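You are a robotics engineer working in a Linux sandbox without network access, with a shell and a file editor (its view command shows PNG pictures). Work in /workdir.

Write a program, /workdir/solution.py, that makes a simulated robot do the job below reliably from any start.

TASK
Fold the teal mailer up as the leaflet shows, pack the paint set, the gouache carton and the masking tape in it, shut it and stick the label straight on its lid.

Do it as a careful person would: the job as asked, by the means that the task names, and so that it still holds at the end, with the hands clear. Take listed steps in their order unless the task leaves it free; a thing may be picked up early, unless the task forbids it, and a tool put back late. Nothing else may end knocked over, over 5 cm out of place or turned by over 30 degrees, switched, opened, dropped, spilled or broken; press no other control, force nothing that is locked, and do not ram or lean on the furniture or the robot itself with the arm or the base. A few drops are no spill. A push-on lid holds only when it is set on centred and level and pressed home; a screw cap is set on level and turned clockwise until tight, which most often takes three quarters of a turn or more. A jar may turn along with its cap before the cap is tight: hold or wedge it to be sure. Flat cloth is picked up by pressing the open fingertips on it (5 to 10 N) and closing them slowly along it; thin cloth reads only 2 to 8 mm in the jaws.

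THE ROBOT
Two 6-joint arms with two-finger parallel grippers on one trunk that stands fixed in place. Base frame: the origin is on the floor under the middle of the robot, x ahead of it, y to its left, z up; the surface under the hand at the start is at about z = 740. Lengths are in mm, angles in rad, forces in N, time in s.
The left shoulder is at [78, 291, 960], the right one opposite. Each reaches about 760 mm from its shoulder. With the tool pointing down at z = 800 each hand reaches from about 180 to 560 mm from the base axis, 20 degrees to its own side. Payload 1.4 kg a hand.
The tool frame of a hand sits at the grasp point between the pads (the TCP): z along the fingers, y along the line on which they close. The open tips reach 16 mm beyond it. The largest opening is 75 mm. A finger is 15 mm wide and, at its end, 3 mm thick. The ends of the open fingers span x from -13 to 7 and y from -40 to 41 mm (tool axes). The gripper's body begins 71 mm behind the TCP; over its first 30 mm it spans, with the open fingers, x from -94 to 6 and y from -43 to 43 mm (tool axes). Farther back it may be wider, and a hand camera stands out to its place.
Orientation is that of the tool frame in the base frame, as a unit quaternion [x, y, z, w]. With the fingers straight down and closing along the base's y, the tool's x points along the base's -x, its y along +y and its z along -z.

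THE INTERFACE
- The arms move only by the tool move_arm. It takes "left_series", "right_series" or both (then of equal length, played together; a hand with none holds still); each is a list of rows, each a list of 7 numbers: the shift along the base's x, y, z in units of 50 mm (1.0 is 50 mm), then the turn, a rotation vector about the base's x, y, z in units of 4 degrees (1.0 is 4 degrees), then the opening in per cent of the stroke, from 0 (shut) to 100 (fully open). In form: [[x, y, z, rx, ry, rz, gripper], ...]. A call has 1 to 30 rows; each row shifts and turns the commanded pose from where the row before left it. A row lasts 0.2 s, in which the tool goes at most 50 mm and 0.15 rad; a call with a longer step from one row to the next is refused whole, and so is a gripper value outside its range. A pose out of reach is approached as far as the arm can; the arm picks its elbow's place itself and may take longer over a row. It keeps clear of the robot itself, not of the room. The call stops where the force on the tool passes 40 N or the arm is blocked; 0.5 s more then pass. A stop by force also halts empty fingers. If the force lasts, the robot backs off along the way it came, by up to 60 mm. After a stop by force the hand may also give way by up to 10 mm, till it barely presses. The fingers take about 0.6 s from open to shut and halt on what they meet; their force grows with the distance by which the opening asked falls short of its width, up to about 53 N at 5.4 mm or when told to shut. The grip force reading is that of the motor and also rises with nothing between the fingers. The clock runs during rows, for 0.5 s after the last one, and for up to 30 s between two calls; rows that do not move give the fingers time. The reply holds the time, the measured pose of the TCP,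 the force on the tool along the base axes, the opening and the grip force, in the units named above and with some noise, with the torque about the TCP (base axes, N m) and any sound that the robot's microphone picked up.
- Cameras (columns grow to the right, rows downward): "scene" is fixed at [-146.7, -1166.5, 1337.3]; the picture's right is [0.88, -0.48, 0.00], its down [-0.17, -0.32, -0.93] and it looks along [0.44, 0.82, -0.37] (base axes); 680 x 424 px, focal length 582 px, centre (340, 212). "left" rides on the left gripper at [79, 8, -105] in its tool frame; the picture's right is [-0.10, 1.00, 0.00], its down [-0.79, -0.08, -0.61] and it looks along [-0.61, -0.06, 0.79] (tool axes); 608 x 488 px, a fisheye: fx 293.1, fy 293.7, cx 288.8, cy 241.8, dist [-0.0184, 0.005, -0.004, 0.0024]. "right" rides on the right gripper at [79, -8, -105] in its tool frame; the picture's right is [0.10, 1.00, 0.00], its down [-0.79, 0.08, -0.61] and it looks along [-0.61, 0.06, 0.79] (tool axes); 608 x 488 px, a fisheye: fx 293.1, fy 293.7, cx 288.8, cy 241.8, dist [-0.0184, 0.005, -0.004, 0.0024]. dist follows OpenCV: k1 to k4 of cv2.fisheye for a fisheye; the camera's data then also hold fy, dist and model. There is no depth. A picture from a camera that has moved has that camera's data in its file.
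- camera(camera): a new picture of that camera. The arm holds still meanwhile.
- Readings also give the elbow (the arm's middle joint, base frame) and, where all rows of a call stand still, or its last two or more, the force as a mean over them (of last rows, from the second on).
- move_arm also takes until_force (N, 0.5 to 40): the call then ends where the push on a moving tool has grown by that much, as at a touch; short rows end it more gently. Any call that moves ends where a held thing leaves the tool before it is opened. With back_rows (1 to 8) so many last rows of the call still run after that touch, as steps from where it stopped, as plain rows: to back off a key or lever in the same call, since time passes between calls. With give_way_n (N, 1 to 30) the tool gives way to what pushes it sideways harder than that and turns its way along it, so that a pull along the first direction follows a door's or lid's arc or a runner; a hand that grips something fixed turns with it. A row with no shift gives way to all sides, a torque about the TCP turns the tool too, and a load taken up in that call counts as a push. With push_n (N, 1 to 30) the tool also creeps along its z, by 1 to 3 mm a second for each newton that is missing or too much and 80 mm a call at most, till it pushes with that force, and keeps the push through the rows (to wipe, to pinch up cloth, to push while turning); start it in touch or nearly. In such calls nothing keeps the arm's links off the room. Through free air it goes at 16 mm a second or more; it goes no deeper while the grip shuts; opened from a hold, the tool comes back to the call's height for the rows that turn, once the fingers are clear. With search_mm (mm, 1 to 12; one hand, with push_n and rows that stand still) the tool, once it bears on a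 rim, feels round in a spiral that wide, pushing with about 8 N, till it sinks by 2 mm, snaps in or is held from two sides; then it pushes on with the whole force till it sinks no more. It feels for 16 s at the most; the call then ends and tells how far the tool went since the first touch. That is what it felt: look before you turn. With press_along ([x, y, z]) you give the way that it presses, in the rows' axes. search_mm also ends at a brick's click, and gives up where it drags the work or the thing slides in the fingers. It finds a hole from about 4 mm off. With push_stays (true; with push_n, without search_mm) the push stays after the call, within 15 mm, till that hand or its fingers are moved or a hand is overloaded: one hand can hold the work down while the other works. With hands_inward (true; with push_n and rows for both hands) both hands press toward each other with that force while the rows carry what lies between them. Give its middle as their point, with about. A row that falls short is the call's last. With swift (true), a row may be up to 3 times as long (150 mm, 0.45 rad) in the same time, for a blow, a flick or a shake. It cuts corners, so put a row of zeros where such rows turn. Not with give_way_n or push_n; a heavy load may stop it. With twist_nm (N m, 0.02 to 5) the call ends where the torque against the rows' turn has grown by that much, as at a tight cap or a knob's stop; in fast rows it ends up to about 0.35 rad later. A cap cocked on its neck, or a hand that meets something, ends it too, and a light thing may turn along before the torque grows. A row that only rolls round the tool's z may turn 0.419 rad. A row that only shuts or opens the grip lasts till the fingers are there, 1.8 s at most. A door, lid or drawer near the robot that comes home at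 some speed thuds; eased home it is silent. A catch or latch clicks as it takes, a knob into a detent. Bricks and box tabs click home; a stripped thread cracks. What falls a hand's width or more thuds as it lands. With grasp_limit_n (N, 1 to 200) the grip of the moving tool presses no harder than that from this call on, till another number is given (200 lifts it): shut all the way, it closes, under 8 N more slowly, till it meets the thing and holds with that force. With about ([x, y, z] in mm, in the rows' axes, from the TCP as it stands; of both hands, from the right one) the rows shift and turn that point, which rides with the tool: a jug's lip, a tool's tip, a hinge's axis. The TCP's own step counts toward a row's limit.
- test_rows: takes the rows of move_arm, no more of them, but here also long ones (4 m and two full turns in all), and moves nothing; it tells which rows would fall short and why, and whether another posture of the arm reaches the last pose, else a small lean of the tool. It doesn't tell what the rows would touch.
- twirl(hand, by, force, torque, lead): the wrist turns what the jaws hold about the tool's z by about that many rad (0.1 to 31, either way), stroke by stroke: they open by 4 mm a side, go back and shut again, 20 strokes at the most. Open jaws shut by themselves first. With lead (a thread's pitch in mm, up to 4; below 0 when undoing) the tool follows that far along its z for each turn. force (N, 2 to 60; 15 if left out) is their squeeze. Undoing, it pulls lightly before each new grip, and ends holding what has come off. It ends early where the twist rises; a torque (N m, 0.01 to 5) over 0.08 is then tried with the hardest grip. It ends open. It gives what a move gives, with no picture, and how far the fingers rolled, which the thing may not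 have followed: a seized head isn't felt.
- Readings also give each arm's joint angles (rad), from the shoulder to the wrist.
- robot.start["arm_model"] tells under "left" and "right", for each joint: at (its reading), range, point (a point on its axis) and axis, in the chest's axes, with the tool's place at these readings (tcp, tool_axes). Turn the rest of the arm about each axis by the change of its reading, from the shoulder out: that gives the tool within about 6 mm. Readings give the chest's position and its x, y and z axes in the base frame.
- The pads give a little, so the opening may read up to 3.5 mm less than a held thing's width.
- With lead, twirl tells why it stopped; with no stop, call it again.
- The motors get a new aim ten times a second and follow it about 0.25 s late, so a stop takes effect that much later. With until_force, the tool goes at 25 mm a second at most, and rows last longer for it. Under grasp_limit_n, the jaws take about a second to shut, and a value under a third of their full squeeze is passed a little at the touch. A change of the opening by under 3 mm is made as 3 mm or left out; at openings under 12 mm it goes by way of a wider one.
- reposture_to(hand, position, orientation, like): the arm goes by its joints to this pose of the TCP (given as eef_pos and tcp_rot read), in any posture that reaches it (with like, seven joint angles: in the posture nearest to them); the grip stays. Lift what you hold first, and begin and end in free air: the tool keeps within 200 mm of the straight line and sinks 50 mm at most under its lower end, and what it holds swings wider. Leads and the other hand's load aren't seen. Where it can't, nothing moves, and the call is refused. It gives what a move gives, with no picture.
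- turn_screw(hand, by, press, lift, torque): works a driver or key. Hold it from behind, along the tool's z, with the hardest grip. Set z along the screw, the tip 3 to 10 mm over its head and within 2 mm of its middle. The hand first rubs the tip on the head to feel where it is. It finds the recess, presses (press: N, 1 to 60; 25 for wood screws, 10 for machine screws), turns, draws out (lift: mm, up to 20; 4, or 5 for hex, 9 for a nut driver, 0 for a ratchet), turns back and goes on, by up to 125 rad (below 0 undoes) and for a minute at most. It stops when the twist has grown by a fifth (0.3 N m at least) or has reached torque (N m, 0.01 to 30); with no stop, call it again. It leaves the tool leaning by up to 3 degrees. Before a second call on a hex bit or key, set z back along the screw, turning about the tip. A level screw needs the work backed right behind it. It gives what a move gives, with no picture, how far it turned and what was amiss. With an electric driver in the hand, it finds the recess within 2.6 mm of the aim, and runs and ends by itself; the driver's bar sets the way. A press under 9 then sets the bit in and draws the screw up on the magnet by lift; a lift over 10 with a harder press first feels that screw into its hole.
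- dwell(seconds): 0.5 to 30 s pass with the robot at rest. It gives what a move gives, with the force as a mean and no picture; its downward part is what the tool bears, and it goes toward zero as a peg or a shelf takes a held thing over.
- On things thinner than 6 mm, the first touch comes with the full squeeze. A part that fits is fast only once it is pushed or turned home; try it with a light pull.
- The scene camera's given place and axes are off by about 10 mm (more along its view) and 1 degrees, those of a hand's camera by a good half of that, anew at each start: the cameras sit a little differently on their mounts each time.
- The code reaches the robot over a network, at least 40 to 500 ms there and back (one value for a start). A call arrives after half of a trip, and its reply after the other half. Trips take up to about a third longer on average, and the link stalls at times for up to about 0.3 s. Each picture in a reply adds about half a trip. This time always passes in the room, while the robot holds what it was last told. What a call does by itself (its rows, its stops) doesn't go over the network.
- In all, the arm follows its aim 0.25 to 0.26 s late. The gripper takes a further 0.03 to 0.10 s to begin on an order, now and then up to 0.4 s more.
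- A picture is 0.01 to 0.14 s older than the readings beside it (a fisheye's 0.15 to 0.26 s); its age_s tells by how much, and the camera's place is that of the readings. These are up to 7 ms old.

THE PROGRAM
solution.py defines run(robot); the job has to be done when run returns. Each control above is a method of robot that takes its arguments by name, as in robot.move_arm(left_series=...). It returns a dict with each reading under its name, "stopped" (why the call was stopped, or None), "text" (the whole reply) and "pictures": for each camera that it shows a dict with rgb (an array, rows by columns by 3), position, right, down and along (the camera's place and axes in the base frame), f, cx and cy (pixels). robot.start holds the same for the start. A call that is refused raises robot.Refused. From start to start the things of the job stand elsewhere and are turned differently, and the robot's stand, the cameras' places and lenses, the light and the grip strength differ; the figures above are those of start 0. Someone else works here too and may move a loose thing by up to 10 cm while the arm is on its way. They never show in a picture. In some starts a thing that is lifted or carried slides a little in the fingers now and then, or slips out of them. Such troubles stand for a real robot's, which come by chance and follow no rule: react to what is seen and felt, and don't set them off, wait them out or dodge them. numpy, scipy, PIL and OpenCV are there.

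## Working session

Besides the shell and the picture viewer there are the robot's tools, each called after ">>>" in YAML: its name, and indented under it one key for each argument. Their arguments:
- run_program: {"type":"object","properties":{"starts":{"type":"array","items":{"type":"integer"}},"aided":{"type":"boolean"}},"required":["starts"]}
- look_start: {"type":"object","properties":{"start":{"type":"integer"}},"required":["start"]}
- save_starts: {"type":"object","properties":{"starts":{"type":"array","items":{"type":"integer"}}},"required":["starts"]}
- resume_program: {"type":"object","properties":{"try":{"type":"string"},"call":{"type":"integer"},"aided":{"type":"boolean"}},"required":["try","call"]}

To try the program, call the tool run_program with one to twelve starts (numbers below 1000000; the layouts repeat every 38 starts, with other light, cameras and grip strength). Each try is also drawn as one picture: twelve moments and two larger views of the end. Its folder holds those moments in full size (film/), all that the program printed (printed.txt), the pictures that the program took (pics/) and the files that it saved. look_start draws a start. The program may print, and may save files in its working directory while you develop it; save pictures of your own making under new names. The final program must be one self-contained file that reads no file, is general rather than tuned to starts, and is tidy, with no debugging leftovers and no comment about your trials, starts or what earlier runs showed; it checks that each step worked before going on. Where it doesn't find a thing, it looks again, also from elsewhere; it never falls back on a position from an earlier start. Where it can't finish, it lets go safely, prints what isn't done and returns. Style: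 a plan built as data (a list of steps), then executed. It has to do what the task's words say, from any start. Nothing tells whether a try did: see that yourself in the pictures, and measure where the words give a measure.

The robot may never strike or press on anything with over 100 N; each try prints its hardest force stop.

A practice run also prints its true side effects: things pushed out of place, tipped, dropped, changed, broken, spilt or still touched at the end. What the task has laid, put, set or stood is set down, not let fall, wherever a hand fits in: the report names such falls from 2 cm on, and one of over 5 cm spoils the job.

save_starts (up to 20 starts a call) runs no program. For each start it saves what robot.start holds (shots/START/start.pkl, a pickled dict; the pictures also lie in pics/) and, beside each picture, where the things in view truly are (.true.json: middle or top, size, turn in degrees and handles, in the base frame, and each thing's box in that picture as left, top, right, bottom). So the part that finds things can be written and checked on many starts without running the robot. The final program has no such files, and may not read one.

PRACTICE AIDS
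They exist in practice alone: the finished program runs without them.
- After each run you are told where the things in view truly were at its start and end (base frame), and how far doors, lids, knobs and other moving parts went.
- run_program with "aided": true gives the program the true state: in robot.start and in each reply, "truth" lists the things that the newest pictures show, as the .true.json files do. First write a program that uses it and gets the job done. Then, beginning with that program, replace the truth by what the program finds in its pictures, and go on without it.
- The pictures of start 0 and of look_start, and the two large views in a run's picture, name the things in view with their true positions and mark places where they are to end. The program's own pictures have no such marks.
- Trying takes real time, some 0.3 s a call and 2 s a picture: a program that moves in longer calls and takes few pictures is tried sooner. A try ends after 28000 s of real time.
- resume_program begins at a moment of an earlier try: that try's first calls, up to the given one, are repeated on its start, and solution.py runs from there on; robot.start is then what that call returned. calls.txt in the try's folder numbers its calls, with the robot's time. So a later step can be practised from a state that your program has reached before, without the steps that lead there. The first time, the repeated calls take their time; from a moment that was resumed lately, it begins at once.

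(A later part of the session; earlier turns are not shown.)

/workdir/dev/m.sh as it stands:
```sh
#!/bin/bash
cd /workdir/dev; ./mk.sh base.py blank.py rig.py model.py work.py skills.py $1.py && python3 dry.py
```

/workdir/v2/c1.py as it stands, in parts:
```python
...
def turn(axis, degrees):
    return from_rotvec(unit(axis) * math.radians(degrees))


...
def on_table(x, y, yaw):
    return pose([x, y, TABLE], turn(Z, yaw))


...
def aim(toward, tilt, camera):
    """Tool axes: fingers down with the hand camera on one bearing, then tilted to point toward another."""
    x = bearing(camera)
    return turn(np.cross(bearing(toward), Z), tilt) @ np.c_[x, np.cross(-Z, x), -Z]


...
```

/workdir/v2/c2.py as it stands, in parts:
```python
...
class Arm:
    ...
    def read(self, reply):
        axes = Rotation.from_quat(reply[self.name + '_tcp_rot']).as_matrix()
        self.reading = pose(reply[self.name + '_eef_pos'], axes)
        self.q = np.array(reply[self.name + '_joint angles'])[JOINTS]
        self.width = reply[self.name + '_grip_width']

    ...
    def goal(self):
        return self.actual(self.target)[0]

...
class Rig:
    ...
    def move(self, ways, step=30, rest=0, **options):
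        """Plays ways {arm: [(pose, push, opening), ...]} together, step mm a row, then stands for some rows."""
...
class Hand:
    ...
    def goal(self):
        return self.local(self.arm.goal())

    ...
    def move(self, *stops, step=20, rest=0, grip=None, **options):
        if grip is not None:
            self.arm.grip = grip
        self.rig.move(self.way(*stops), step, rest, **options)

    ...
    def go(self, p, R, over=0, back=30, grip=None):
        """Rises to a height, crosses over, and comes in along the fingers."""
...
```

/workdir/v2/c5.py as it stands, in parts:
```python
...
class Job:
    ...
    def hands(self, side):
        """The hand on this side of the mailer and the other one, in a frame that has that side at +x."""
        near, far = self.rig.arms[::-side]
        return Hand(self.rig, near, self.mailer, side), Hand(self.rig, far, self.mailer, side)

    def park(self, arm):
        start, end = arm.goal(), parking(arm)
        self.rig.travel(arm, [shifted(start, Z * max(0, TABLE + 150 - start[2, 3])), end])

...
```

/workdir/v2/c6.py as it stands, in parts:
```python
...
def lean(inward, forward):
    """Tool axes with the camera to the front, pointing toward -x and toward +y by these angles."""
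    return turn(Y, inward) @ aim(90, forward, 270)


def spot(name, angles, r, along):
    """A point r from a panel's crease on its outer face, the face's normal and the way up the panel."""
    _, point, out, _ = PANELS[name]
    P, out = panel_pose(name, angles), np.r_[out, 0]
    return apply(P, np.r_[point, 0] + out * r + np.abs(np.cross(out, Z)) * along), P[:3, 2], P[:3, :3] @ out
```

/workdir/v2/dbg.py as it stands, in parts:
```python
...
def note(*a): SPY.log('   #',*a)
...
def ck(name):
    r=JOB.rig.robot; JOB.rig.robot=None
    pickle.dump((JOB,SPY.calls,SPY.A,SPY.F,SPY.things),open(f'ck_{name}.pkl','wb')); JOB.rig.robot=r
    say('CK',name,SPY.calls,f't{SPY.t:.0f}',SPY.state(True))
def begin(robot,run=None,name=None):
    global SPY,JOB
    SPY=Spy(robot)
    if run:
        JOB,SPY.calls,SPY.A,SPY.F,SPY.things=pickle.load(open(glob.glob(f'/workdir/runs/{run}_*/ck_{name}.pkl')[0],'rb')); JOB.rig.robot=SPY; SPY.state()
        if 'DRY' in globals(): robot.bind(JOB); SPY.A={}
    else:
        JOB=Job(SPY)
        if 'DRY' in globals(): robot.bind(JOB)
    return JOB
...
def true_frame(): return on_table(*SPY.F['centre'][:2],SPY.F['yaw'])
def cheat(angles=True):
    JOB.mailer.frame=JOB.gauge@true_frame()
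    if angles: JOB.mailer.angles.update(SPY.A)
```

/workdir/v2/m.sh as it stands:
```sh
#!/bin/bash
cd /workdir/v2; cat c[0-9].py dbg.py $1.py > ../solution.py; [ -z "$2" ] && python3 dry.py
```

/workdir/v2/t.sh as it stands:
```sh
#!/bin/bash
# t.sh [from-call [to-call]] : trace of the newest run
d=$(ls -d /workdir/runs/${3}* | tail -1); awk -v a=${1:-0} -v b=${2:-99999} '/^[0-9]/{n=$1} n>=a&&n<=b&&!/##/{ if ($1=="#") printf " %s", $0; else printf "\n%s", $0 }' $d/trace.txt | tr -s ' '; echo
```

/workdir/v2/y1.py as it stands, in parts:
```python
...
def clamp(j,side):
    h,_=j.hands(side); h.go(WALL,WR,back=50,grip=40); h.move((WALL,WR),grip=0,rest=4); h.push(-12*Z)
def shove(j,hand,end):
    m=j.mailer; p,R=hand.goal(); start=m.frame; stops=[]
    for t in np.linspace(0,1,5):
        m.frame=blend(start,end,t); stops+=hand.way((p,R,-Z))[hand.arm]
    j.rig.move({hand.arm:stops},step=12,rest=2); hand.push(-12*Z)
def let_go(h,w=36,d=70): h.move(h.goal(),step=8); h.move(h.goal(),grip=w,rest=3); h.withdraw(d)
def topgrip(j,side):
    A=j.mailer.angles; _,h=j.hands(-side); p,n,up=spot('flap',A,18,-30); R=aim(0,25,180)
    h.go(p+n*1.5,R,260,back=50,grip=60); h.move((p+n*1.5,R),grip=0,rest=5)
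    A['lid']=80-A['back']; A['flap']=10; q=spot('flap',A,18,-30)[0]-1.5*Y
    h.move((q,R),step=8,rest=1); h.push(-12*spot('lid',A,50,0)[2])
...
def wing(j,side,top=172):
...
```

>>> resume_program:
  try: "091_start11"
  call: 260
  aided: true

```text
start 11: the program ran to its end; ended at 588 s after 20 calls; force stops 0; side effects: pc mailer flap is still touched; picture: runs/092_start11/film.png
truly, at the start (base frame, mm): teal mailer middle [424.0, 25.0, 741.0], turned -67.0 degrees; paint set middle [518.0, 330.0, 750.0], turned 20.0 degrees; teal mailer inside top [428.0, 27.0, 743.0], turned -67.0 degrees; gouache carton middle [405.0, 340.0, 751.0], turned 161.0 degrees; masking tape middle [441.0, 507.0, 749.0], turned 161.0 degrees; label middle [473.0, -305.0, 815.0], turned -85.0 degrees; teal mailer left inner wall middle [353.0, 193.0, 741.0], turned to 0.0 degrees (shut 90.0, open 0.0); sienna watercolour pan middle [393.0, -558.0, 752.0], turned -91.0 degrees; teal mailer left wall top middle [365.0, 165.0, 741.0], turned to 0.0 degrees (shut 90.0, open 0.0); teal mailer left outer wall middle [377.0, 136.0, 741.0], turned to -0.0 degrees (shut 90.0, open 0.0); lime watercolour pan middle [457.0, -557.0, 752.0], turned -84.0 degrees; rose watercolour pan middle [393.0, -603.0, 752.0], turned -90.0 degrees; teal mailer left front ear middle [303.0, 98.0, 741.0], turned to -0.0 degrees (shut 90.0, open 0.0); label feeder middle [523.0, -301.0, 777.0], turned -85.0 degrees; teal mailer left back ear middle [455.0, 163.0, 741.0], turned to 0.0 degrees (shut 90.0, open 0.0); grey watercolour pan middle [457.0, -605.0, 752.0], turned -93.0 degrees
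truly, at the end (base frame, mm): teal mailer middle [425.0, 89.0, 741.0], turned -90.0 degrees; paint set middle [518.0, 330.0, 750.0], turned 20.0 degrees; teal mailer inside top [429.0, 89.0, 743.0], turned -90.0 degrees; gouache carton middle [405.0, 340.0, 751.0], turned 161.0 degrees; masking tape middle [441.0, 507.0, 749.0], turned 161.0 degrees; label middle [473.0, -305.0, 815.0], turned -85.0 degrees; teal mailer tuck flap middle [485.0, 89.0, 930.0], turned to 1.2 degrees (shut 90.0, open 0.0); teal mailer right lid wing middle [463.0, 8.0, 853.0], turned to 91.9 degrees (shut 90.0, open 0.0); teal mailer lid middle [483.0, 89.0, 851.0], turned to -2.9 degrees (shut 90.0, open 0.0); teal mailer left lid wing middle [482.0, 191.0, 853.0], turned to 0.2 degrees (shut 90.0, open 0.0); teal mailer right wall top middle [425.0, -1.0, 797.0], turned to 82.7 degrees (shut 90.0, open 0.0); teal mailer right outer wall middle [425.0, -4.0, 769.0], turned to 89.5 degrees (shut 90.0, open 0.0); teal mailer right inner wall middle [425.0, 3.0, 770.0], turned to 96.5 degrees (shut 90.0, open 0.0); teal mailer right back ear middle [456.0, -1.0, 767.0], turned to 89.5 degrees (shut 90.0, open 0.0); teal mailer right front ear middle [394.0, -1.0, 767.0], turned to 89.5 degrees (shut 90.0, open 0.0); teal mailer left wall top middle [425.0, 179.0, 797.0], turned to 85.4 degrees (shut 90.0, open 0.0)
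truly, parts that move: teal mailer left inner wall turns from 90 (shut) to 0 (open) degrees: 0 at the start, 0 to 95.1 on the way, 93.9 at the end; teal mailer left wall top turns from 90 (shut) to 0 (open) degrees: 0 at the start, 0 to 85.9 on the way, 85.4 at the end; teal mailer left outer wall turns from 90 (shut) to 0 (open) degrees: -0 at the start, -0 to 89.9 on the way, 89.5 at the end; teal mailer left front ear turns from 90 (shut) to 0 (open) degrees: -0 at the start, -0 to 89.5 on the way, 89.5 at the end; teal mailer left back ear turns from 90 (shut) to 0 (open) degrees: 0 at the start, 0 to 89.5 on the way, 89.5 at the end; teal mailer right inner wall turns from 90 (shut) to 0 (open) degrees: 11.8 at the start, 10.8 to 107.7 on the way, 96.5 at the end; teal mailer right wall top turns from 90 (shut) to 0 (open) degrees: 18.2 at the start, 18.2 to 99.5 on the way, 82.7 at the end; teal mailer right outer wall turns from 90 (shut) to 0 (open) degrees: 90.5 at the start, 89.5 to 90.5 on the way, 89.5 at the end
CK t1 269 t572 Il=94 Tl=85 Ol=90 FEl=90 BEl=90 FEr=90 fr=91 ba=91 Or=90 li=-4 BEr=90 Tr=83 Ir=96 fl=2 @=(425,89,741,-90,0)
CK w1 280 t588 Il=94 Tl=85 Ol=90 FEl=90 BEl=90 FEr=90 fr=91 ba=91 Or=90 li=-3 BEr=90 Tr=83 Wr=92 Ir=96 fl=1 @=(425,89,741,-90,0)
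END 280 t588 Il=94 Tl=85 Ol=90 FEl=90 BEl=90 FEr=90 fr=91 ba=91 Or=90 li=-3 BEr=90 Tr=83 Wr=92 Ir=96 fl=1 @=(425,89,741,-90,0) []
```

```bash
cd /workdir/v2; ./t.sh | cut -c1-200
```

```text
261 R 197,-23,139 e-3,-3,-1 w0 | 
263 R 199,-21,150 e-1,-1,-0 w0 | 
264 L -53,87,220 e-1,-5,-5 w60 | 
266 L -29,92,177 e1,-1,-2 w60 | 
267 L -31,88,180 e-1,-5,1 w2 !fl | ba=90 li=-9 fl=8 @=(427,89,742,-90,0)
268 L -31,78,183 e-1,2,1 w2 !fl | li=-6 fl=5 @=(427,89,742,-90,1)
269 L -31,73,185 e-1,-3,3 f-0,-2,-12 w2 !fl | ba=91 li=-4 fl=2 @=(425,89,741,-90,0)
270 R 158,91,116 e1,-1,-2 w0 | 
271 R 116,90,119 e-1,-2,1 w0 | Wr=1
272 R 116,71,120 e-3,-2,-1 f-0,-2,0 w0 | li=1 Wr=14 fl=-5 # [2. 0.] [-2.1 2.4]
273 R 115,59,123 e-1,3,-1 f-1,-2,0 w0 | li=3 Wr=27 fl=-8 @=(425,90,741,-90,0) # [1.8 0.4] [2.4 2.3]
274 R 110,48,124 e6,7,-2 f-1,-2,0 w0 | Wr=50 @=(424,90,741,-90,0) # [2.1 0.8] [8.5 3.3]
275 R 83,29,128 e-7,-6,-0 f-3,-1,0 w0 | Wr=102 # [3. 1.1] [-7.8 -5.3]
276 R 73,31,126 e-2,-4,-2 f-2,0,-0 w0 | Wr=121 # [2.1 0.6] [-0.5 -3.7]
277 R 61,36,127 e-3,-3,-0 f-2,1,-0 w0 !fl,li | Wr=144 @=(424,90,742,-90,0) # [2.1 0.1] [-0.2 -4. ]
278 R 54,49,122 e0,-0,-3 f-1,2,-0 w0 !fl,Wr,li | Wr=168 fl=-7 # [ 2.2 -0.3] [-0.2 0.6]
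279 R 52,61,121 e4,-1,-2 f-0,2,-0 w0 !li,fl,Wr | li=-2 Wr=172 fl=1 @=(425,89,743,-90,1) # [ 2.1 -0.3] [1.3 4.1]
280 R 140,26,147 e-0,1,-1 w0 | li=-3 Wr=92 @=(425,89,741,-90,0)
```

```bash
cd /workdir/v2; cat >> y1.py <<'E'
def flap(j,h):
    A=j.mailer.angles
    def at(a,f,push=0):
        p,n,up=spot('flap',{'back':A['back'],'lid':a-A['back'],'flap':f},18,-30); return p+1.5*n,turn(X,a+f-90)@aim(0,25,180),n*0
    h.move(h.goal(),step=8)
    for s in ((70,45),(50,85),(32,118),(20,140),(15,150)): h.move(at(*s),step=12); note(s)
    h.move(at(32,118),at(52,82),step=12,rest=1); let_go(h,40,70); A.update(lid=-38,flap=80)
E
cat > x19.py <<'E'
exec(open('/workdir/v2/y1.py').read())
def experiment(robot):
    j=begin(robot,'092','w1'); h,L=j.hands(1); cheat(); let_go(L,40,60); L.go(np.array([-200,-20,150.]),lean(-25,10),back=0); cheat()
    topgrip(j,1); ck('t2'); cheat(); wing(j,-1); ck('w2'); clamp(j,-1); ck('cl'); flap(j,j.hands(-1)[1]); ck('flap')
E
./m.sh x19 >/dev/null; grep 'GAP\|JOI\|BODY\|HIT\|Trace\|TROU' /tmp/dry/trace.txt; true
```

```text
   ## TROUBLE the right hand cannot reach [494.  32. 965.]
```

```bash
cd /workdir/v2; cat > x19.py <<'E'
exec(open('/workdir/v2/y1.py').read())
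def experiment(robot):
    j=begin(robot,'092','w1'); h,L=j.hands(1); cheat(); let_go(L,40,60); j.park(h.arm); L.go(np.array([-120,-40,170.]),lean(-10,20),back=0); cheat()
    clamp(j,-1); L=j.hands(-1)[0]; shove(j,L,on_table(375,20,-90)); let_go(L,40,60); L.go(np.array([200,-20,150.]),lean(25,10),back=0); cheat(); ck('c')
    topgrip(j,1); ck('t2'); cheat(); wing(j,-1); ck('w2'); clamp(j,-1); ck('cl'); flap(j,j.hands(-1)[1]); ck('flap')
E
sed -i 's/^def cheat(angles=True):/def cheat(angles=True):\n    if "DRY" in globals() and SPY.calls>JOB.calls0: return/; s/JOB.rig.robot=SPY; SPY.state()/JOB.rig.robot=SPY; SPY.state(); JOB.calls0=SPY.calls/' dbg.py
./m.sh x19 >/dev/null; grep 'GAP\|JOI\|BODY\|HIT\|Trace\|TROU' /tmp/dry/trace.txt; true
```

```text
288 L -90,-5,28 e0,0,0 w0 !Tl,FEl,Ol |  lHIT Tl:0@0 Ol:2@0 Il:2@0
289 L -90,-5,28 e0,0,0 f0,0,-12 w0 !Tl,FEl,Ol |  lHIT Tl:0@0 Ol:2@0 Il:2@0
290 L -90,-5,28 e0,0,0 f0,0,-1 w0 !Tl,FEl,Ol |  lHIT Wl:0@4 li:2@7 Tl:0@10 Ol:2@10 Il:2@10
291 L -90,-5,28 e0,0,0 f0,0,-12 w0 !Tl,FEl,Ol |  lHIT Tl:0@0 Ol:2@0 Il:2@0
292 L -90,-5,28 e0,0,0 w0 !Tl,FEl,Ol |  lHIT Tl:0@0 Ol:2@0 Il:2@0
298 R 30,76,182 e0,0,0 w0 !fl |  rHIT fl:1@0
299 R 30,76,182 e0,0,0 w0 !fl |  rHIT fl:1@0
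300 R 30,76,182 e-0,-0,-0 f-0,-2,-12 w0 !fl |  rHIT fl:1@0
313 L -90,-5,28 e0,0,0 w40 |  GAP57/6
314 L -90,-5,28 e0,0,0 w0 !Tl,FEl,Ol |  GAP57/7 lHIT Tl:0@0 Ol:2@0 Il:2@0
315 L -90,-5,28 e0,0,0 f0,0,-12 w0 !Tl,FEl,Ol |  GAP57/9 lHIT Tl:0@0 Ol:2@0 Il:2@0
316 R 30,76,182 e0,0,0 w0 !fl |  rHIT fl:1@0
317 R 30,87,176 e0,0,0 w0 !fl |  rHIT fl:0@0
318 R 30,115,153 e0,0,0 w0 !fl |  GAP40/9 rHIT fl:0@0
319 R 30,134,124 e0,0,0 w0 !li,fl,Wr |  GAP16/4 rHIT li:0@0 fl:0@0 Wr:0@2
320 R 30,143,100 e0,0,0 w0 !li,Wr,fl |  rHIT li:0@0 fl:0@0 Wr:0@0
321 R 30,146,90 e0,0,0 w0 !li,Wr |  rHIT li:0@0 Wr:0@0
322 R 30,112,156 e0,0,0 w0 !fl |  GAP16/4 rHIT li:0@0 Wr:0@0 fl:0@0
323 R 30,112,156 e0,0,0 w0 !fl |  rHIT fl:0@0
324 R 30,112,156 e0,0,0 w40 !li,fl |  rHIT li:0@0 fl:0@0
325 R 60,68,201 e0,0,0 w40 |  rHIT li:0@0 fl:0@0
```

```bash
cd /workdir/v2 && ls -la && wc -l *.py && cat m.sh t.sh f.sh
```

```text
total 192
drwxr-xr-x 2 agent agent  4096 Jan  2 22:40 .
drwxr-xr-x 9 agent agent  4096 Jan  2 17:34 ..
-rw-r--r-- 1 agent agent  4215 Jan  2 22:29 c1.py
-rw-r--r-- 1 agent agent 13199 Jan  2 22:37 c2.py
-rw-r--r-- 1 agent agent  9030 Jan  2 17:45 c3.py
-rw-r--r-- 1 agent agent  2803 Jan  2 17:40 c4.py
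-rw-r--r-- 1 agent agent  2475 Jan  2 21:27 c5.py
-rw-r--r-- 1 agent agent  6292 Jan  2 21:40 c6.py
-rw-r--r-- 1 agent agent  9358 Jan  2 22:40 dbg.py
-rw-r--r-- 1 agent agent  1252 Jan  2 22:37 dry.py
-rw-r--r-- 1 agent agent   178 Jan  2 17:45 drypatch.py
-rwxr-xr-x 1 agent agent   192 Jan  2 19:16 f.sh
-rw-r--r-- 1 agent agent   758 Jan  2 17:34 lib.py
-rwxr-xr-x 1 agent agent   103 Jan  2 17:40 m.sh
-rw-r--r-- 1 agent agent  3535 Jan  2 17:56 off.py
-rw-r--r-- 1 agent agent   462 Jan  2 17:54 p.py
-rwxr-xr-x 1 agent agent   266 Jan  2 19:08 t.sh
-rw-r--r-- 1 agent agent   604 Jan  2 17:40 x1.py
-rw-r--r-- 1 agent agent   982 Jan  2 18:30 x10.py
-rw-r--r-- 1 agent agent  1482 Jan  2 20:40 x11.py
-rw-r--r-- 1 agent agent  1583 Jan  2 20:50 x12.py
-rw-r--r-- 1 agent agent  1664 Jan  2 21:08 x13.py
-rw-r--r-- 1 agent agent   265 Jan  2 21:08 x14.py
-rw-r--r-- 1 agent agent   545 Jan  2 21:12 x15.py
-rw-r--r-- 1 agent agent   959 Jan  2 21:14 x16.py
-rw-r--r-- 1 agent agent   701 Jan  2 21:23 x17.py
-rw-r--r-- 1 agent agent   555 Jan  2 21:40 x18.py
-rw-r--r-- 1 agent agent   481 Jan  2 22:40 x19.py
-rw-r--r-- 1 agent agent   742 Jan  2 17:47 x2.py
-rw-r--r-- 1 agent agent  1060 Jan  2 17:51 x3.py
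-rw-r--r-- 1 agent agent  1108 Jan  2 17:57 x4.py
-rw-r--r-- 1 agent agent   825 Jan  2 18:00 x5.py
-rw-r--r-- 1 agent agent   720 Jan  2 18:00 x6.py
-rw-r--r-- 1 agent agent   477 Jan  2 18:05 x7.py
-rw-r--r-- 1 agent agent  1129 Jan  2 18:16 x8.py
-rw-r--r-- 1 agent agent  1712 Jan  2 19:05 x9.py
-rw-r--r-- 1 agent agent  9330 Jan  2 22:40 y1.py
  143 c1.py
  269 c2.py
  180 c3.py
   62 c4.py
   55 c5.py
  130 c6.py
  148 dbg.py
   24 dry.py
    4 drypatch.py
   14 lib.py
   59 off.py
    7 p.py
    8 x1.py
   19 x10.py
   25 x11.py
   27 x12.py
   28 x13.py
    5 x14.py
    8 x15.py
   14 x16.py
    7 x17.py
    8 x18.py
    5 x19.py
   11 x2.py
   20 x3.py
   23 x4.py
   15 x5.py
   10 x6.py
    7 x7.py
   20 x8.py
   25 x9.py
  138 y1.py
 1518 total
#!/bin/bash
cd /workdir/v2; cat c[0-9].py dbg.py $1.py > ../solution.py; [ -z "$2" ] && python3 dry.py
#!/bin/bash
# t.sh [from-call [to-call]] : trace of the newest run
d=$(ls -d /workdir/runs/${3}* | tail -1); awk -v a=${1:-0} -v b=${2:-99999} '/^[0-9]/{n=$1} n>=a&&n<=b&&!/##/{ if ($1=="#") printf " %s", $0; else printf "\n%s", $0 }' $d/trace.txt | tr -s ' '; echo
#!/bin/bash
# the end views of the newest run -> /tmp/m.png
d=$(ls -d /workdir/runs/${1}* | tail -1); python3 -c "
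import cv2
im=cv2.imread('$d/film.png'); cv2.imwrite('/tmp/m.png',im[600:])"
```

```bash
cd /workdir/v2 && cat c1.py c2.py
```

```text
"""Folds a roll-end mailer, packs it, shuts it and labels it.

Lengths are in mm, forces in N, joint angles in rad and all other angles in degrees.
The mailer's frame has its origin under the middle of the base, x to the right and y to the back wall.
"""
import math
import re

import cv2
import numpy as np
from numpy.linalg import inv, norm
from scipy.optimize import least_squares
from scipy.spatial.transform import Rotation

TABLE = 740.0
X, Y, Z = np.eye(3)
ZERO = np.zeros(3)


class Trouble(Exception):
    """Something did not go as it should."""


# ---------------------------------------------------------------- geometry

def unit(v):
    return np.asarray(v, float) / norm(v)


def sin(degrees):
    return math.sin(math.radians(degrees))


def cos(degrees):
    return math.cos(math.radians(degrees))


def bearing(degrees):
    return np.array([cos(degrees), sin(degrees), 0.0])


def wrap(degrees):
    return (degrees + 180) % 360 - 180


def from_rotvec(v):
    return cv2.Rodrigues(np.array(v, float))[0]


def to_rotvec(R):
    return cv2.Rodrigues(np.ascontiguousarray(R))[0].ravel()


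def turn(axis, degrees):
    return from_rotvec(unit(axis) * math.radians(degrees))


def pose(p, R=np.eye(3)):
    T = np.eye(4)
    T[:3, :3], T[:3, 3] = R, p
    return T


def about(p, R):
    """The turn R about the point p."""
    return pose(p - R @ p, R)


def on_table(x, y, yaw):
    return pose([x, y, TABLE], turn(Z, yaw))


def yaw_of(T):
    return math.degrees(math.atan2(T[1, 0], T[0, 0]))


def apply(T, points):
    return np.asarray(points, float) @ T[:3, :3].T + T[:3, 3]


def shifted(T, d):
    return pose(T[:3, 3] + d, T[:3, :3])


def nudged(T, x):
    """T moved along its own axes by x[:3] and turned about them by x[3:6] degrees."""
    return T @ pose(x[:3], from_rotvec(np.radians(x[3:6])))


def difference(A, B):
    """The shift and the rotation vector that take B to A."""
    return A[:3, 3] - B[:3, 3], to_rotvec(A[:3, :3] @ B[:3, :3].T)


def blend(A, B, t):
    d, w = difference(B, A)
    return pose(A[:3, 3] + d * t, from_rotvec(w * t) @ A[:3, :3])


def aim(toward, tilt, camera):
    """Tool axes: fingers down with the hand camera on one bearing, then tilted to point toward another."""
    x = bearing(camera)
    return turn(np.cross(bearing(toward), Z), tilt) @ np.c_[x, np.cross(-Z, x), -Z]


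class Picture:
    """A picture with the lens and the pose of the camera that took it."""

    def __init__(self, data):
        self.rgb = data['rgb']
        self.focal = np.array([data['f'], data.get('fy', data['f'])])
        self.centre = np.array([data['cx'], data['cy']])
        self.fisheye = np.array(data['dist']) if data.get('model') == 'fisheye' else None
        axes = np.c_[data['right'], data['down'], data['along']]
        self.pose = pose(data['position'], Rotation.from_matrix(axes).as_matrix())

    def stretch(self, angle):
        return np.polyval(np.r_[self.fisheye[::-1], 1], np.minimum(angle ** 2, 2.5))

    def project(self, points, T=None):
        T = self.pose if T is None else T
        p = (np.asarray(points, float) - T[:3, 3]) @ T[:3, :3]
        if self.fisheye is None:
            return p[..., :2] / np.maximum(p[..., 2:], 1.0) * self.focal + self.centre
        r = norm(p[..., :2], axis=-1, keepdims=True) + 1e-9
        angle = np.arctan2(r, p[..., 2:])
        return p[..., :2] / r * angle * self.stretch(angle) * self.focal + self.centre

    def on_level(self, pixels, z):
        """Where the rays through these pixels meet the height z."""
        x = (np.asarray(pixels, float) - self.centre) / self.focal
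        angle = r = norm(x, axis=-1, keepdims=True) + 1e-9
        for _ in range(5):
            angle = np.arctan(r) if self.fisheye is None else r / self.stretch(angle)
        rays = np.concatenate([x / r * np.sin(angle), np.cos(angle)], -1) @ self.pose[:3, :3].T
        return self.pose[:3, 3] + rays * (z - self.pose[2, 3]) / rays[..., 2:]

    def sample(self, pixels):
        """Colours at a two-dimensional array of pixels; black outside the picture."""
        uv = np.asarray(pixels, np.float32)
        return cv2.remap(self.rgb.astype(np.float32), uv[..., 0], uv[..., 1], cv2.INTER_LINEAR)


# ---------------------------------------------------------------- the arms

JOINTS = [0, 1, 3, 4, 5, 6]                                     # the readings that belong to real joints
STIFFNESS = np.array([80, 80, 80, 10, 10, 10]) * 1000.0         # of the motors, N mm a radian
FLEX = np.array([0.14, 0.14, 0.14, 0.07, 0.07, 0.02])           # unread give, as a share of the motors' give
STICTION = np.radians([0.14, 0.33, 0.27, 0.25, 0.24, 0.16])     # how far a moving joint trails its command
TIP = np.array([-2.0, 0.0, 15.0])                               # the middle of the shut fingertips, tool axes
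OPEN_TIPS = np.array([[5.5, -39.0, 15.0], [5.5, 39.6, 15.0]])   # their corners as the hand camera sees them open
OPEN = 75.0


class Arm:
    """One arm: its fitted kinematics, its latest readings and what it was last told."""
    holding = adrift = False

    def __init__(self, start, name):
        self.name, self.side = name, 1 if name == 'left' else -1
        model = start['arm_model'][name]
        chest = pose(start['chest position'], np.array(start['chest axes']).T)
        self.rest = np.array(model['at'])[JOINTS]
        self.limits = np.array(model['range'])[JOINTS].T
        self.points = apply(chest, model['point'])[JOINTS]
        self.axes = np.array([unit(chest[:3, :3] @ model['axis'][j]) for j in JOINTS])
        self.tool = chest @ pose(model['tcp'], Rotation.from_matrix(np.array(model['tool_axes']).T).as_matrix())
        self.read(start)
        self.given_mount = inv(self.reading) @ Picture(start['pictures'][name]).pose
        self.trim, self.lead = np.zeros(6), np.zeros(6)
        self.point, self.grip, self.holding = TIP, min(self.width, OPEN), False
        self.forget_commands()
        self.adopt(np.zeros(18))

    def read(self, reply):
        axes = Rotation.from_quat(reply[self.name + '_tcp_rot']).as_matrix()
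        self.reading = pose(reply[self.name + '_eef_pos'], axes)
        self.q = np.array(reply[self.name + '_joint angles'])[JOINTS]
        self.width = reply[self.name + '_grip_width']

    def forget_commands(self):
        self.sent, self.target = self.reading, self.q
        self.push, self.bend = ZERO, np.zeros(6)

    def adopt(self, fit):
        """Takes on joint offsets (6), a shift and a turn of the whole arm (6) and of its camera (6)."""
        self.fit, self.offsets = fit, np.radians(fit[:6])
        self.stand = shifted(about(self.points[0], from_rotvec(np.radians(fit[9:12]))), fit[6:9])
        self.mount = nudged(self.given_mount, fit[12:])

    def nominal(self, q):
        """The tool pose, joint points and joint axes that the controller reckons with."""
        T, points, axes = np.eye(4), [], []
        for point, axis, angle in zip(self.points, self.axes, q - self.rest):
            points.append(apply(T, point))
            axes.append(T[:3, :3] @ axis)
            T = T @ about(point, from_rotvec(axis * angle))
        return T @ self.tool, np.array(points), np.array(axes)

    def actual(self, q):
        """The real tool pose at these readings, with the offsets and the sag, and its Jacobian."""
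        T, points, axes = self.nominal(q)
        places = np.array([points[1:3].mean(0), points[2:4].mean(0), points[4], apply(T, [-35, 0, -110])])
        weights = np.array([12, 12, 4.4, 11]) * (np.array([1, 2, 3, 5]) >= np.arange(6)[:, None])
        moments = np.cross(weights @ places - weights.sum(1)[:, None] * points, -Z)
        T, points, axes = self.nominal(q + self.offsets + (moments * axes).sum(1) * FLEX / STIFFNESS)
        return self.stand @ T, np.r_[np.cross(axes, T[:3, 3] - points).T, axes.T]

    def solve(self, T, q, lever=200.0, margin=0.0):
        """Joint angles near q that bring the real tool to T, and the distance left."""
        low, high = self.limits[0] + margin, self.limits[1] - margin
        scale = np.repeat([1, lever], 3)
        for _ in range(50):
            now, J = self.actual(q)
            error, J = np.concatenate(difference(T, now)) * scale, J * scale[:, None]
            if norm(error) < 0.05:
                break
            for _ in range(2):
                step = np.linalg.solve(J.T @ J + 25 * np.eye(6), J.T @ error)
                J = J * ~((q <= low) & (step < 0) | (q >= high) & (step > 0))
            if np.abs(step).max() < 1e-4:
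                break
            q = np.clip(q + step * min(1, 0.4 / np.abs(step).max()), low, high)
        return q, norm(error)

    def reaches(self, T, margin=0.15):
        q, left = self.solve(T, self.rest, margin=margin)
        return left < 1 and q[2] > 0.55

    def loaded(self):
        """The joint readings with the give that the present load adds to them unread."""
        return self.q + FLEX * (self.q - self.target - self.bend)

    def now(self):
        return self.actual(self.loaded())[0]

    def goal(self):
        return self.actual(self.target)[0]

    def point_jacobian(self, q):
        T, J = self.actual(q)
        return J[:3] + np.cross(J[3:].T, T[:3, :3] @ self.point).T

    def give(self):
        """The compliance at the working point, mm a newton, in base axes."""
        J = self.point_jacobian(self.target)
        return J * (1 + FLEX) / STIFFNESS @ J.T

    def command(self, q, push):
        """The pose to ask for so that the joints end at q while the working point pushes with this force."""
        bend = self.point_jacobian(q).T @ push * (1 + FLEX) / STIFFNESS
        self.lead = np.clip(self.lead + (q + bend - self.target - self.bend) / 0.002, -1, 1)
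        self.target, self.bend, self.push = q, bend, push
        return self.nominal(q + bend + self.trim + STICTION * self.lead)[0]

    def row(self, T, push, grip):
        """One row of move_arm toward the real pose T."""
        (q, left), self.grip = self.solve(T, self.target), grip
        if left > 5:
            raise Trouble(f'the {self.name} hand cannot reach {T[:3, 3].round()}')
        d, w = difference(self.command(q, push), self.sent)
        if norm(d) < 0.1 and norm(w) < 1e-3:
            d = w = ZERO
        d, w = d * 49.5 / max(norm(d), 49.5), w * 0.148 / max(norm(w), 0.148)
        self.sent = pose(self.sent[:3, 3] + d, from_rotvec(w) @ self.sent[:3, :3])
        return [float(v) for v in (*d / 50, *np.degrees(w) / 4, 100 * self.grip / OPEN)]


def rows_needed(A, f, B, g, step):
    """How many rows take a tool from pose A and push f to B and g; it slows down where it comes into touch."""
    d, w = difference(B, A)
    most = (min(step, 3.5), 0.13, 1) if g.any() and not f.any() else (step, min(0.13, step / 120), 3)
    return max(1, math.ceil(max(norm(v) / m for v, m in zip((d, w, g - f), most)) - 0.01))


class Rig:
    """Both arms and the cameras."""
    clicks = 0

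    def __init__(self, robot):
        self.robot, self.clicks = robot, 0
        self.left, self.right = self.arms = [Arm(robot.start, name) for name in ('left', 'right')]

    def move(self, ways, step=30, rest=0, **options):
        """Plays ways {arm: [(pose, push, opening), ...]} together, step mm a row, then stands for some rows."""
        stops = {arm: [(arm.goal(), arm.push, arm.grip)] + way for arm, way in ways.items()}
        dense = {arm: [] for arm in ways}
        for k in range(1, max(map(len, stops.values()))):
            legs = {arm: (way[min(k, len(way)) - 1], way[min(k, len(way) - 1)]) for arm, way in stops.items()}
            n = max(rows_needed(*first[:2], *last[:2], step) for first, last in legs.values())
            for arm, ((A, f, u), (B, g, v)) in legs.items():
                dense[arm] += [(blend(A, B, t), f + (g - f) * t, u + (v - u) * t) for t in np.arange(1, n + 1) / n]
        self.play({arm: way + way[-1:] * rest for arm, way in dense.items()}, options)

    def play(self, ways, options):
        """Sends ways with one stop a row. A panel that springs out of open jaws halts both arms; they go on from there."""
        while any(ways.values()):
            standing = {arm: [(arm.goal(), arm.push, arm.grip)] for arm in self.arms}
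            halt = self.send({arm.name + '_series': [arm.row(*stop) for stop in way[:30]]
                              for arm, way in ways.items()}, options)
            if halt:
                self.move({**standing, **{arm: [way[halt - 1]] for arm, way in ways.items()}}, step=10)
            ways = {arm: way[halt or 30:] for arm, way in ways.items()}

    def send(self, rows, options):
        """Plays rows; gives the number of the row in which a harmless halt came, if one did."""
        reply = self.robot.move_arm(**rows, **options)
        stopped, self.clicks = reply['stopped'], self.clicks + reply['text'].count('click')
        for arm in self.arms:
            before = arm.reading
            arm.read(reply)
            if stopped or arm.name + ' hand out of reach' in reply['text']:
                arm.forget_commands()
                arm.sent, arm.adrift = arm.reading if arm.name + '_series' in rows else before, True
        halt = re.search(r'row (\d+) \((\w+) hand\): the held thing left', stopped or '')
        if halt and not getattr(self, halt[2]).holding:
            return int(halt[1])
        if stopped or 'out of reach' in reply['text']:
            raise Trouble(f"a move was cut short: {stopped or 'out of reach'}")

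    def travel(self, arm, poses):
        """Takes a free hand straight through these poses, turning it as its joints allow."""
        way, q = [], arm.target
        for T in poses:
            goal = arm.solve(T, arm.rest, lever=40, margin=0.03)[0]
            start = arm.actual(q)[0]
            d, w = difference(arm.actual(goal)[0], start)
            n = math.ceil(max(norm(d) / 36, norm(w) / 0.11, np.abs(goal - q).max() / 0.15, 0.1))
            for t in np.arange(1, n + 1) / n:
                between = q + (goal - q) * t
                straight = pose(start[:3, 3] + d * t, arm.actual(between)[0][:3, :3])
                way.append((arm.actual(arm.solve(straight, between, lever=40, margin=0.03)[0])[0], ZERO, arm.grip))
            q = goal
        self.move({arm: way}, step=42, rest=1)
        if arm.adrift:
            self.anchor(arm)

    def anchor(self, arm):
        """After a stop the commanded pose is only roughly known; this sets it outright."""
        try:
            arm.read(self.robot.reposture_to(
                hand=arm.name, position=arm.sent[:3, 3].tolist(), like=np.insert(arm.q, 2, 0).tolist(),
                orientation=Rotation.from_matrix(arm.sent[:3, :3]).as_quat().tolist()))
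            arm.adrift = False
        except self.robot.Refused:
            pass

    def look(self, arm):
        picture = Picture(self.robot.camera(camera=arm.name)['pictures'][arm.name])
        picture.pose = arm.now() @ arm.mount
        return picture


class Hand:
    """An arm that works in the frame of a thing; with mirror -1 that frame's x is read the other way round."""

    def __init__(self, rig, arm, thing, mirror=1):
        self.rig, self.arm, self.thing = rig, arm, thing
        self.flip, self.flip_tool = np.diag([mirror, 1.0, 1.0]), np.diag([1.0, mirror, 1.0])
        self.work_with(TIP)

    def work_with(self, point):
        """Makes this point of the tool the one that places and pushes refer to."""
        self.point, self.arm.point = np.array(point, float), self.flip_tool @ point

    def axes(self):
        return self.thing.frame[:3, :3] @ self.flip

    def pose(self, p, R):
        return pose(self.thing.frame[:3, 3] + self.axes() @ (p - R @ self.point), self.axes() @ R @ self.flip_tool)

    def local(self, T):
        """The working point and the tool axes of a tool pose."""
        R = self.axes().T @ T[:3, :3] @ self.flip_tool
        return self.axes().T @ (T[:3, 3] - self.thing.frame[:3, 3]) + R @ self.point, R

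    def tip(self):
        return self.local(self.arm.now())[0]

    def goal(self):
        return self.local(self.arm.goal())

    def way(self, *stops):
        """Stops are (place, tool axes), followed by a push and an opening where these are wanted."""
        def stop(p, R, push=ZERO, grip=self.arm.grip):
            return self.pose(np.array(p, float), R), self.axes() @ push, grip

        return {self.arm: [stop(*s) for s in stops]}

    def move(self, *stops, step=20, rest=0, grip=None, **options):
        if grip is not None:
            self.arm.grip = grip
        self.rig.move(self.way(*stops), step, rest, **options)

    def push(self, force, **options):
        self.move((*self.goal(), np.array(force, float)), **{'rest': 1, **options})

    def go(self, p, R, over=0, back=30, grip=None):
        """Rises to a height, crosses over, and comes in along the fingers."""
        if grip is not None:
            self.arm.grip = grip
        start, near = self.arm.goal(), self.pose(p - R[:, 2] * back, R)
        z = max(start[2, 3], near[2, 3], TABLE + over)
        self.rig.travel(self.arm, [shifted(T, Z * (z - T[2, 3])) for T in (start, near)] + [near])
        if back:
            self.move((p, R), step=12, rest=1)

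    def withdraw(self, distance):
        """Eases off and backs out along the fingers."""
        p, R = self.goal()
        self.move((p, R), (p - R[:, 2] * distance, R), step=15)
```

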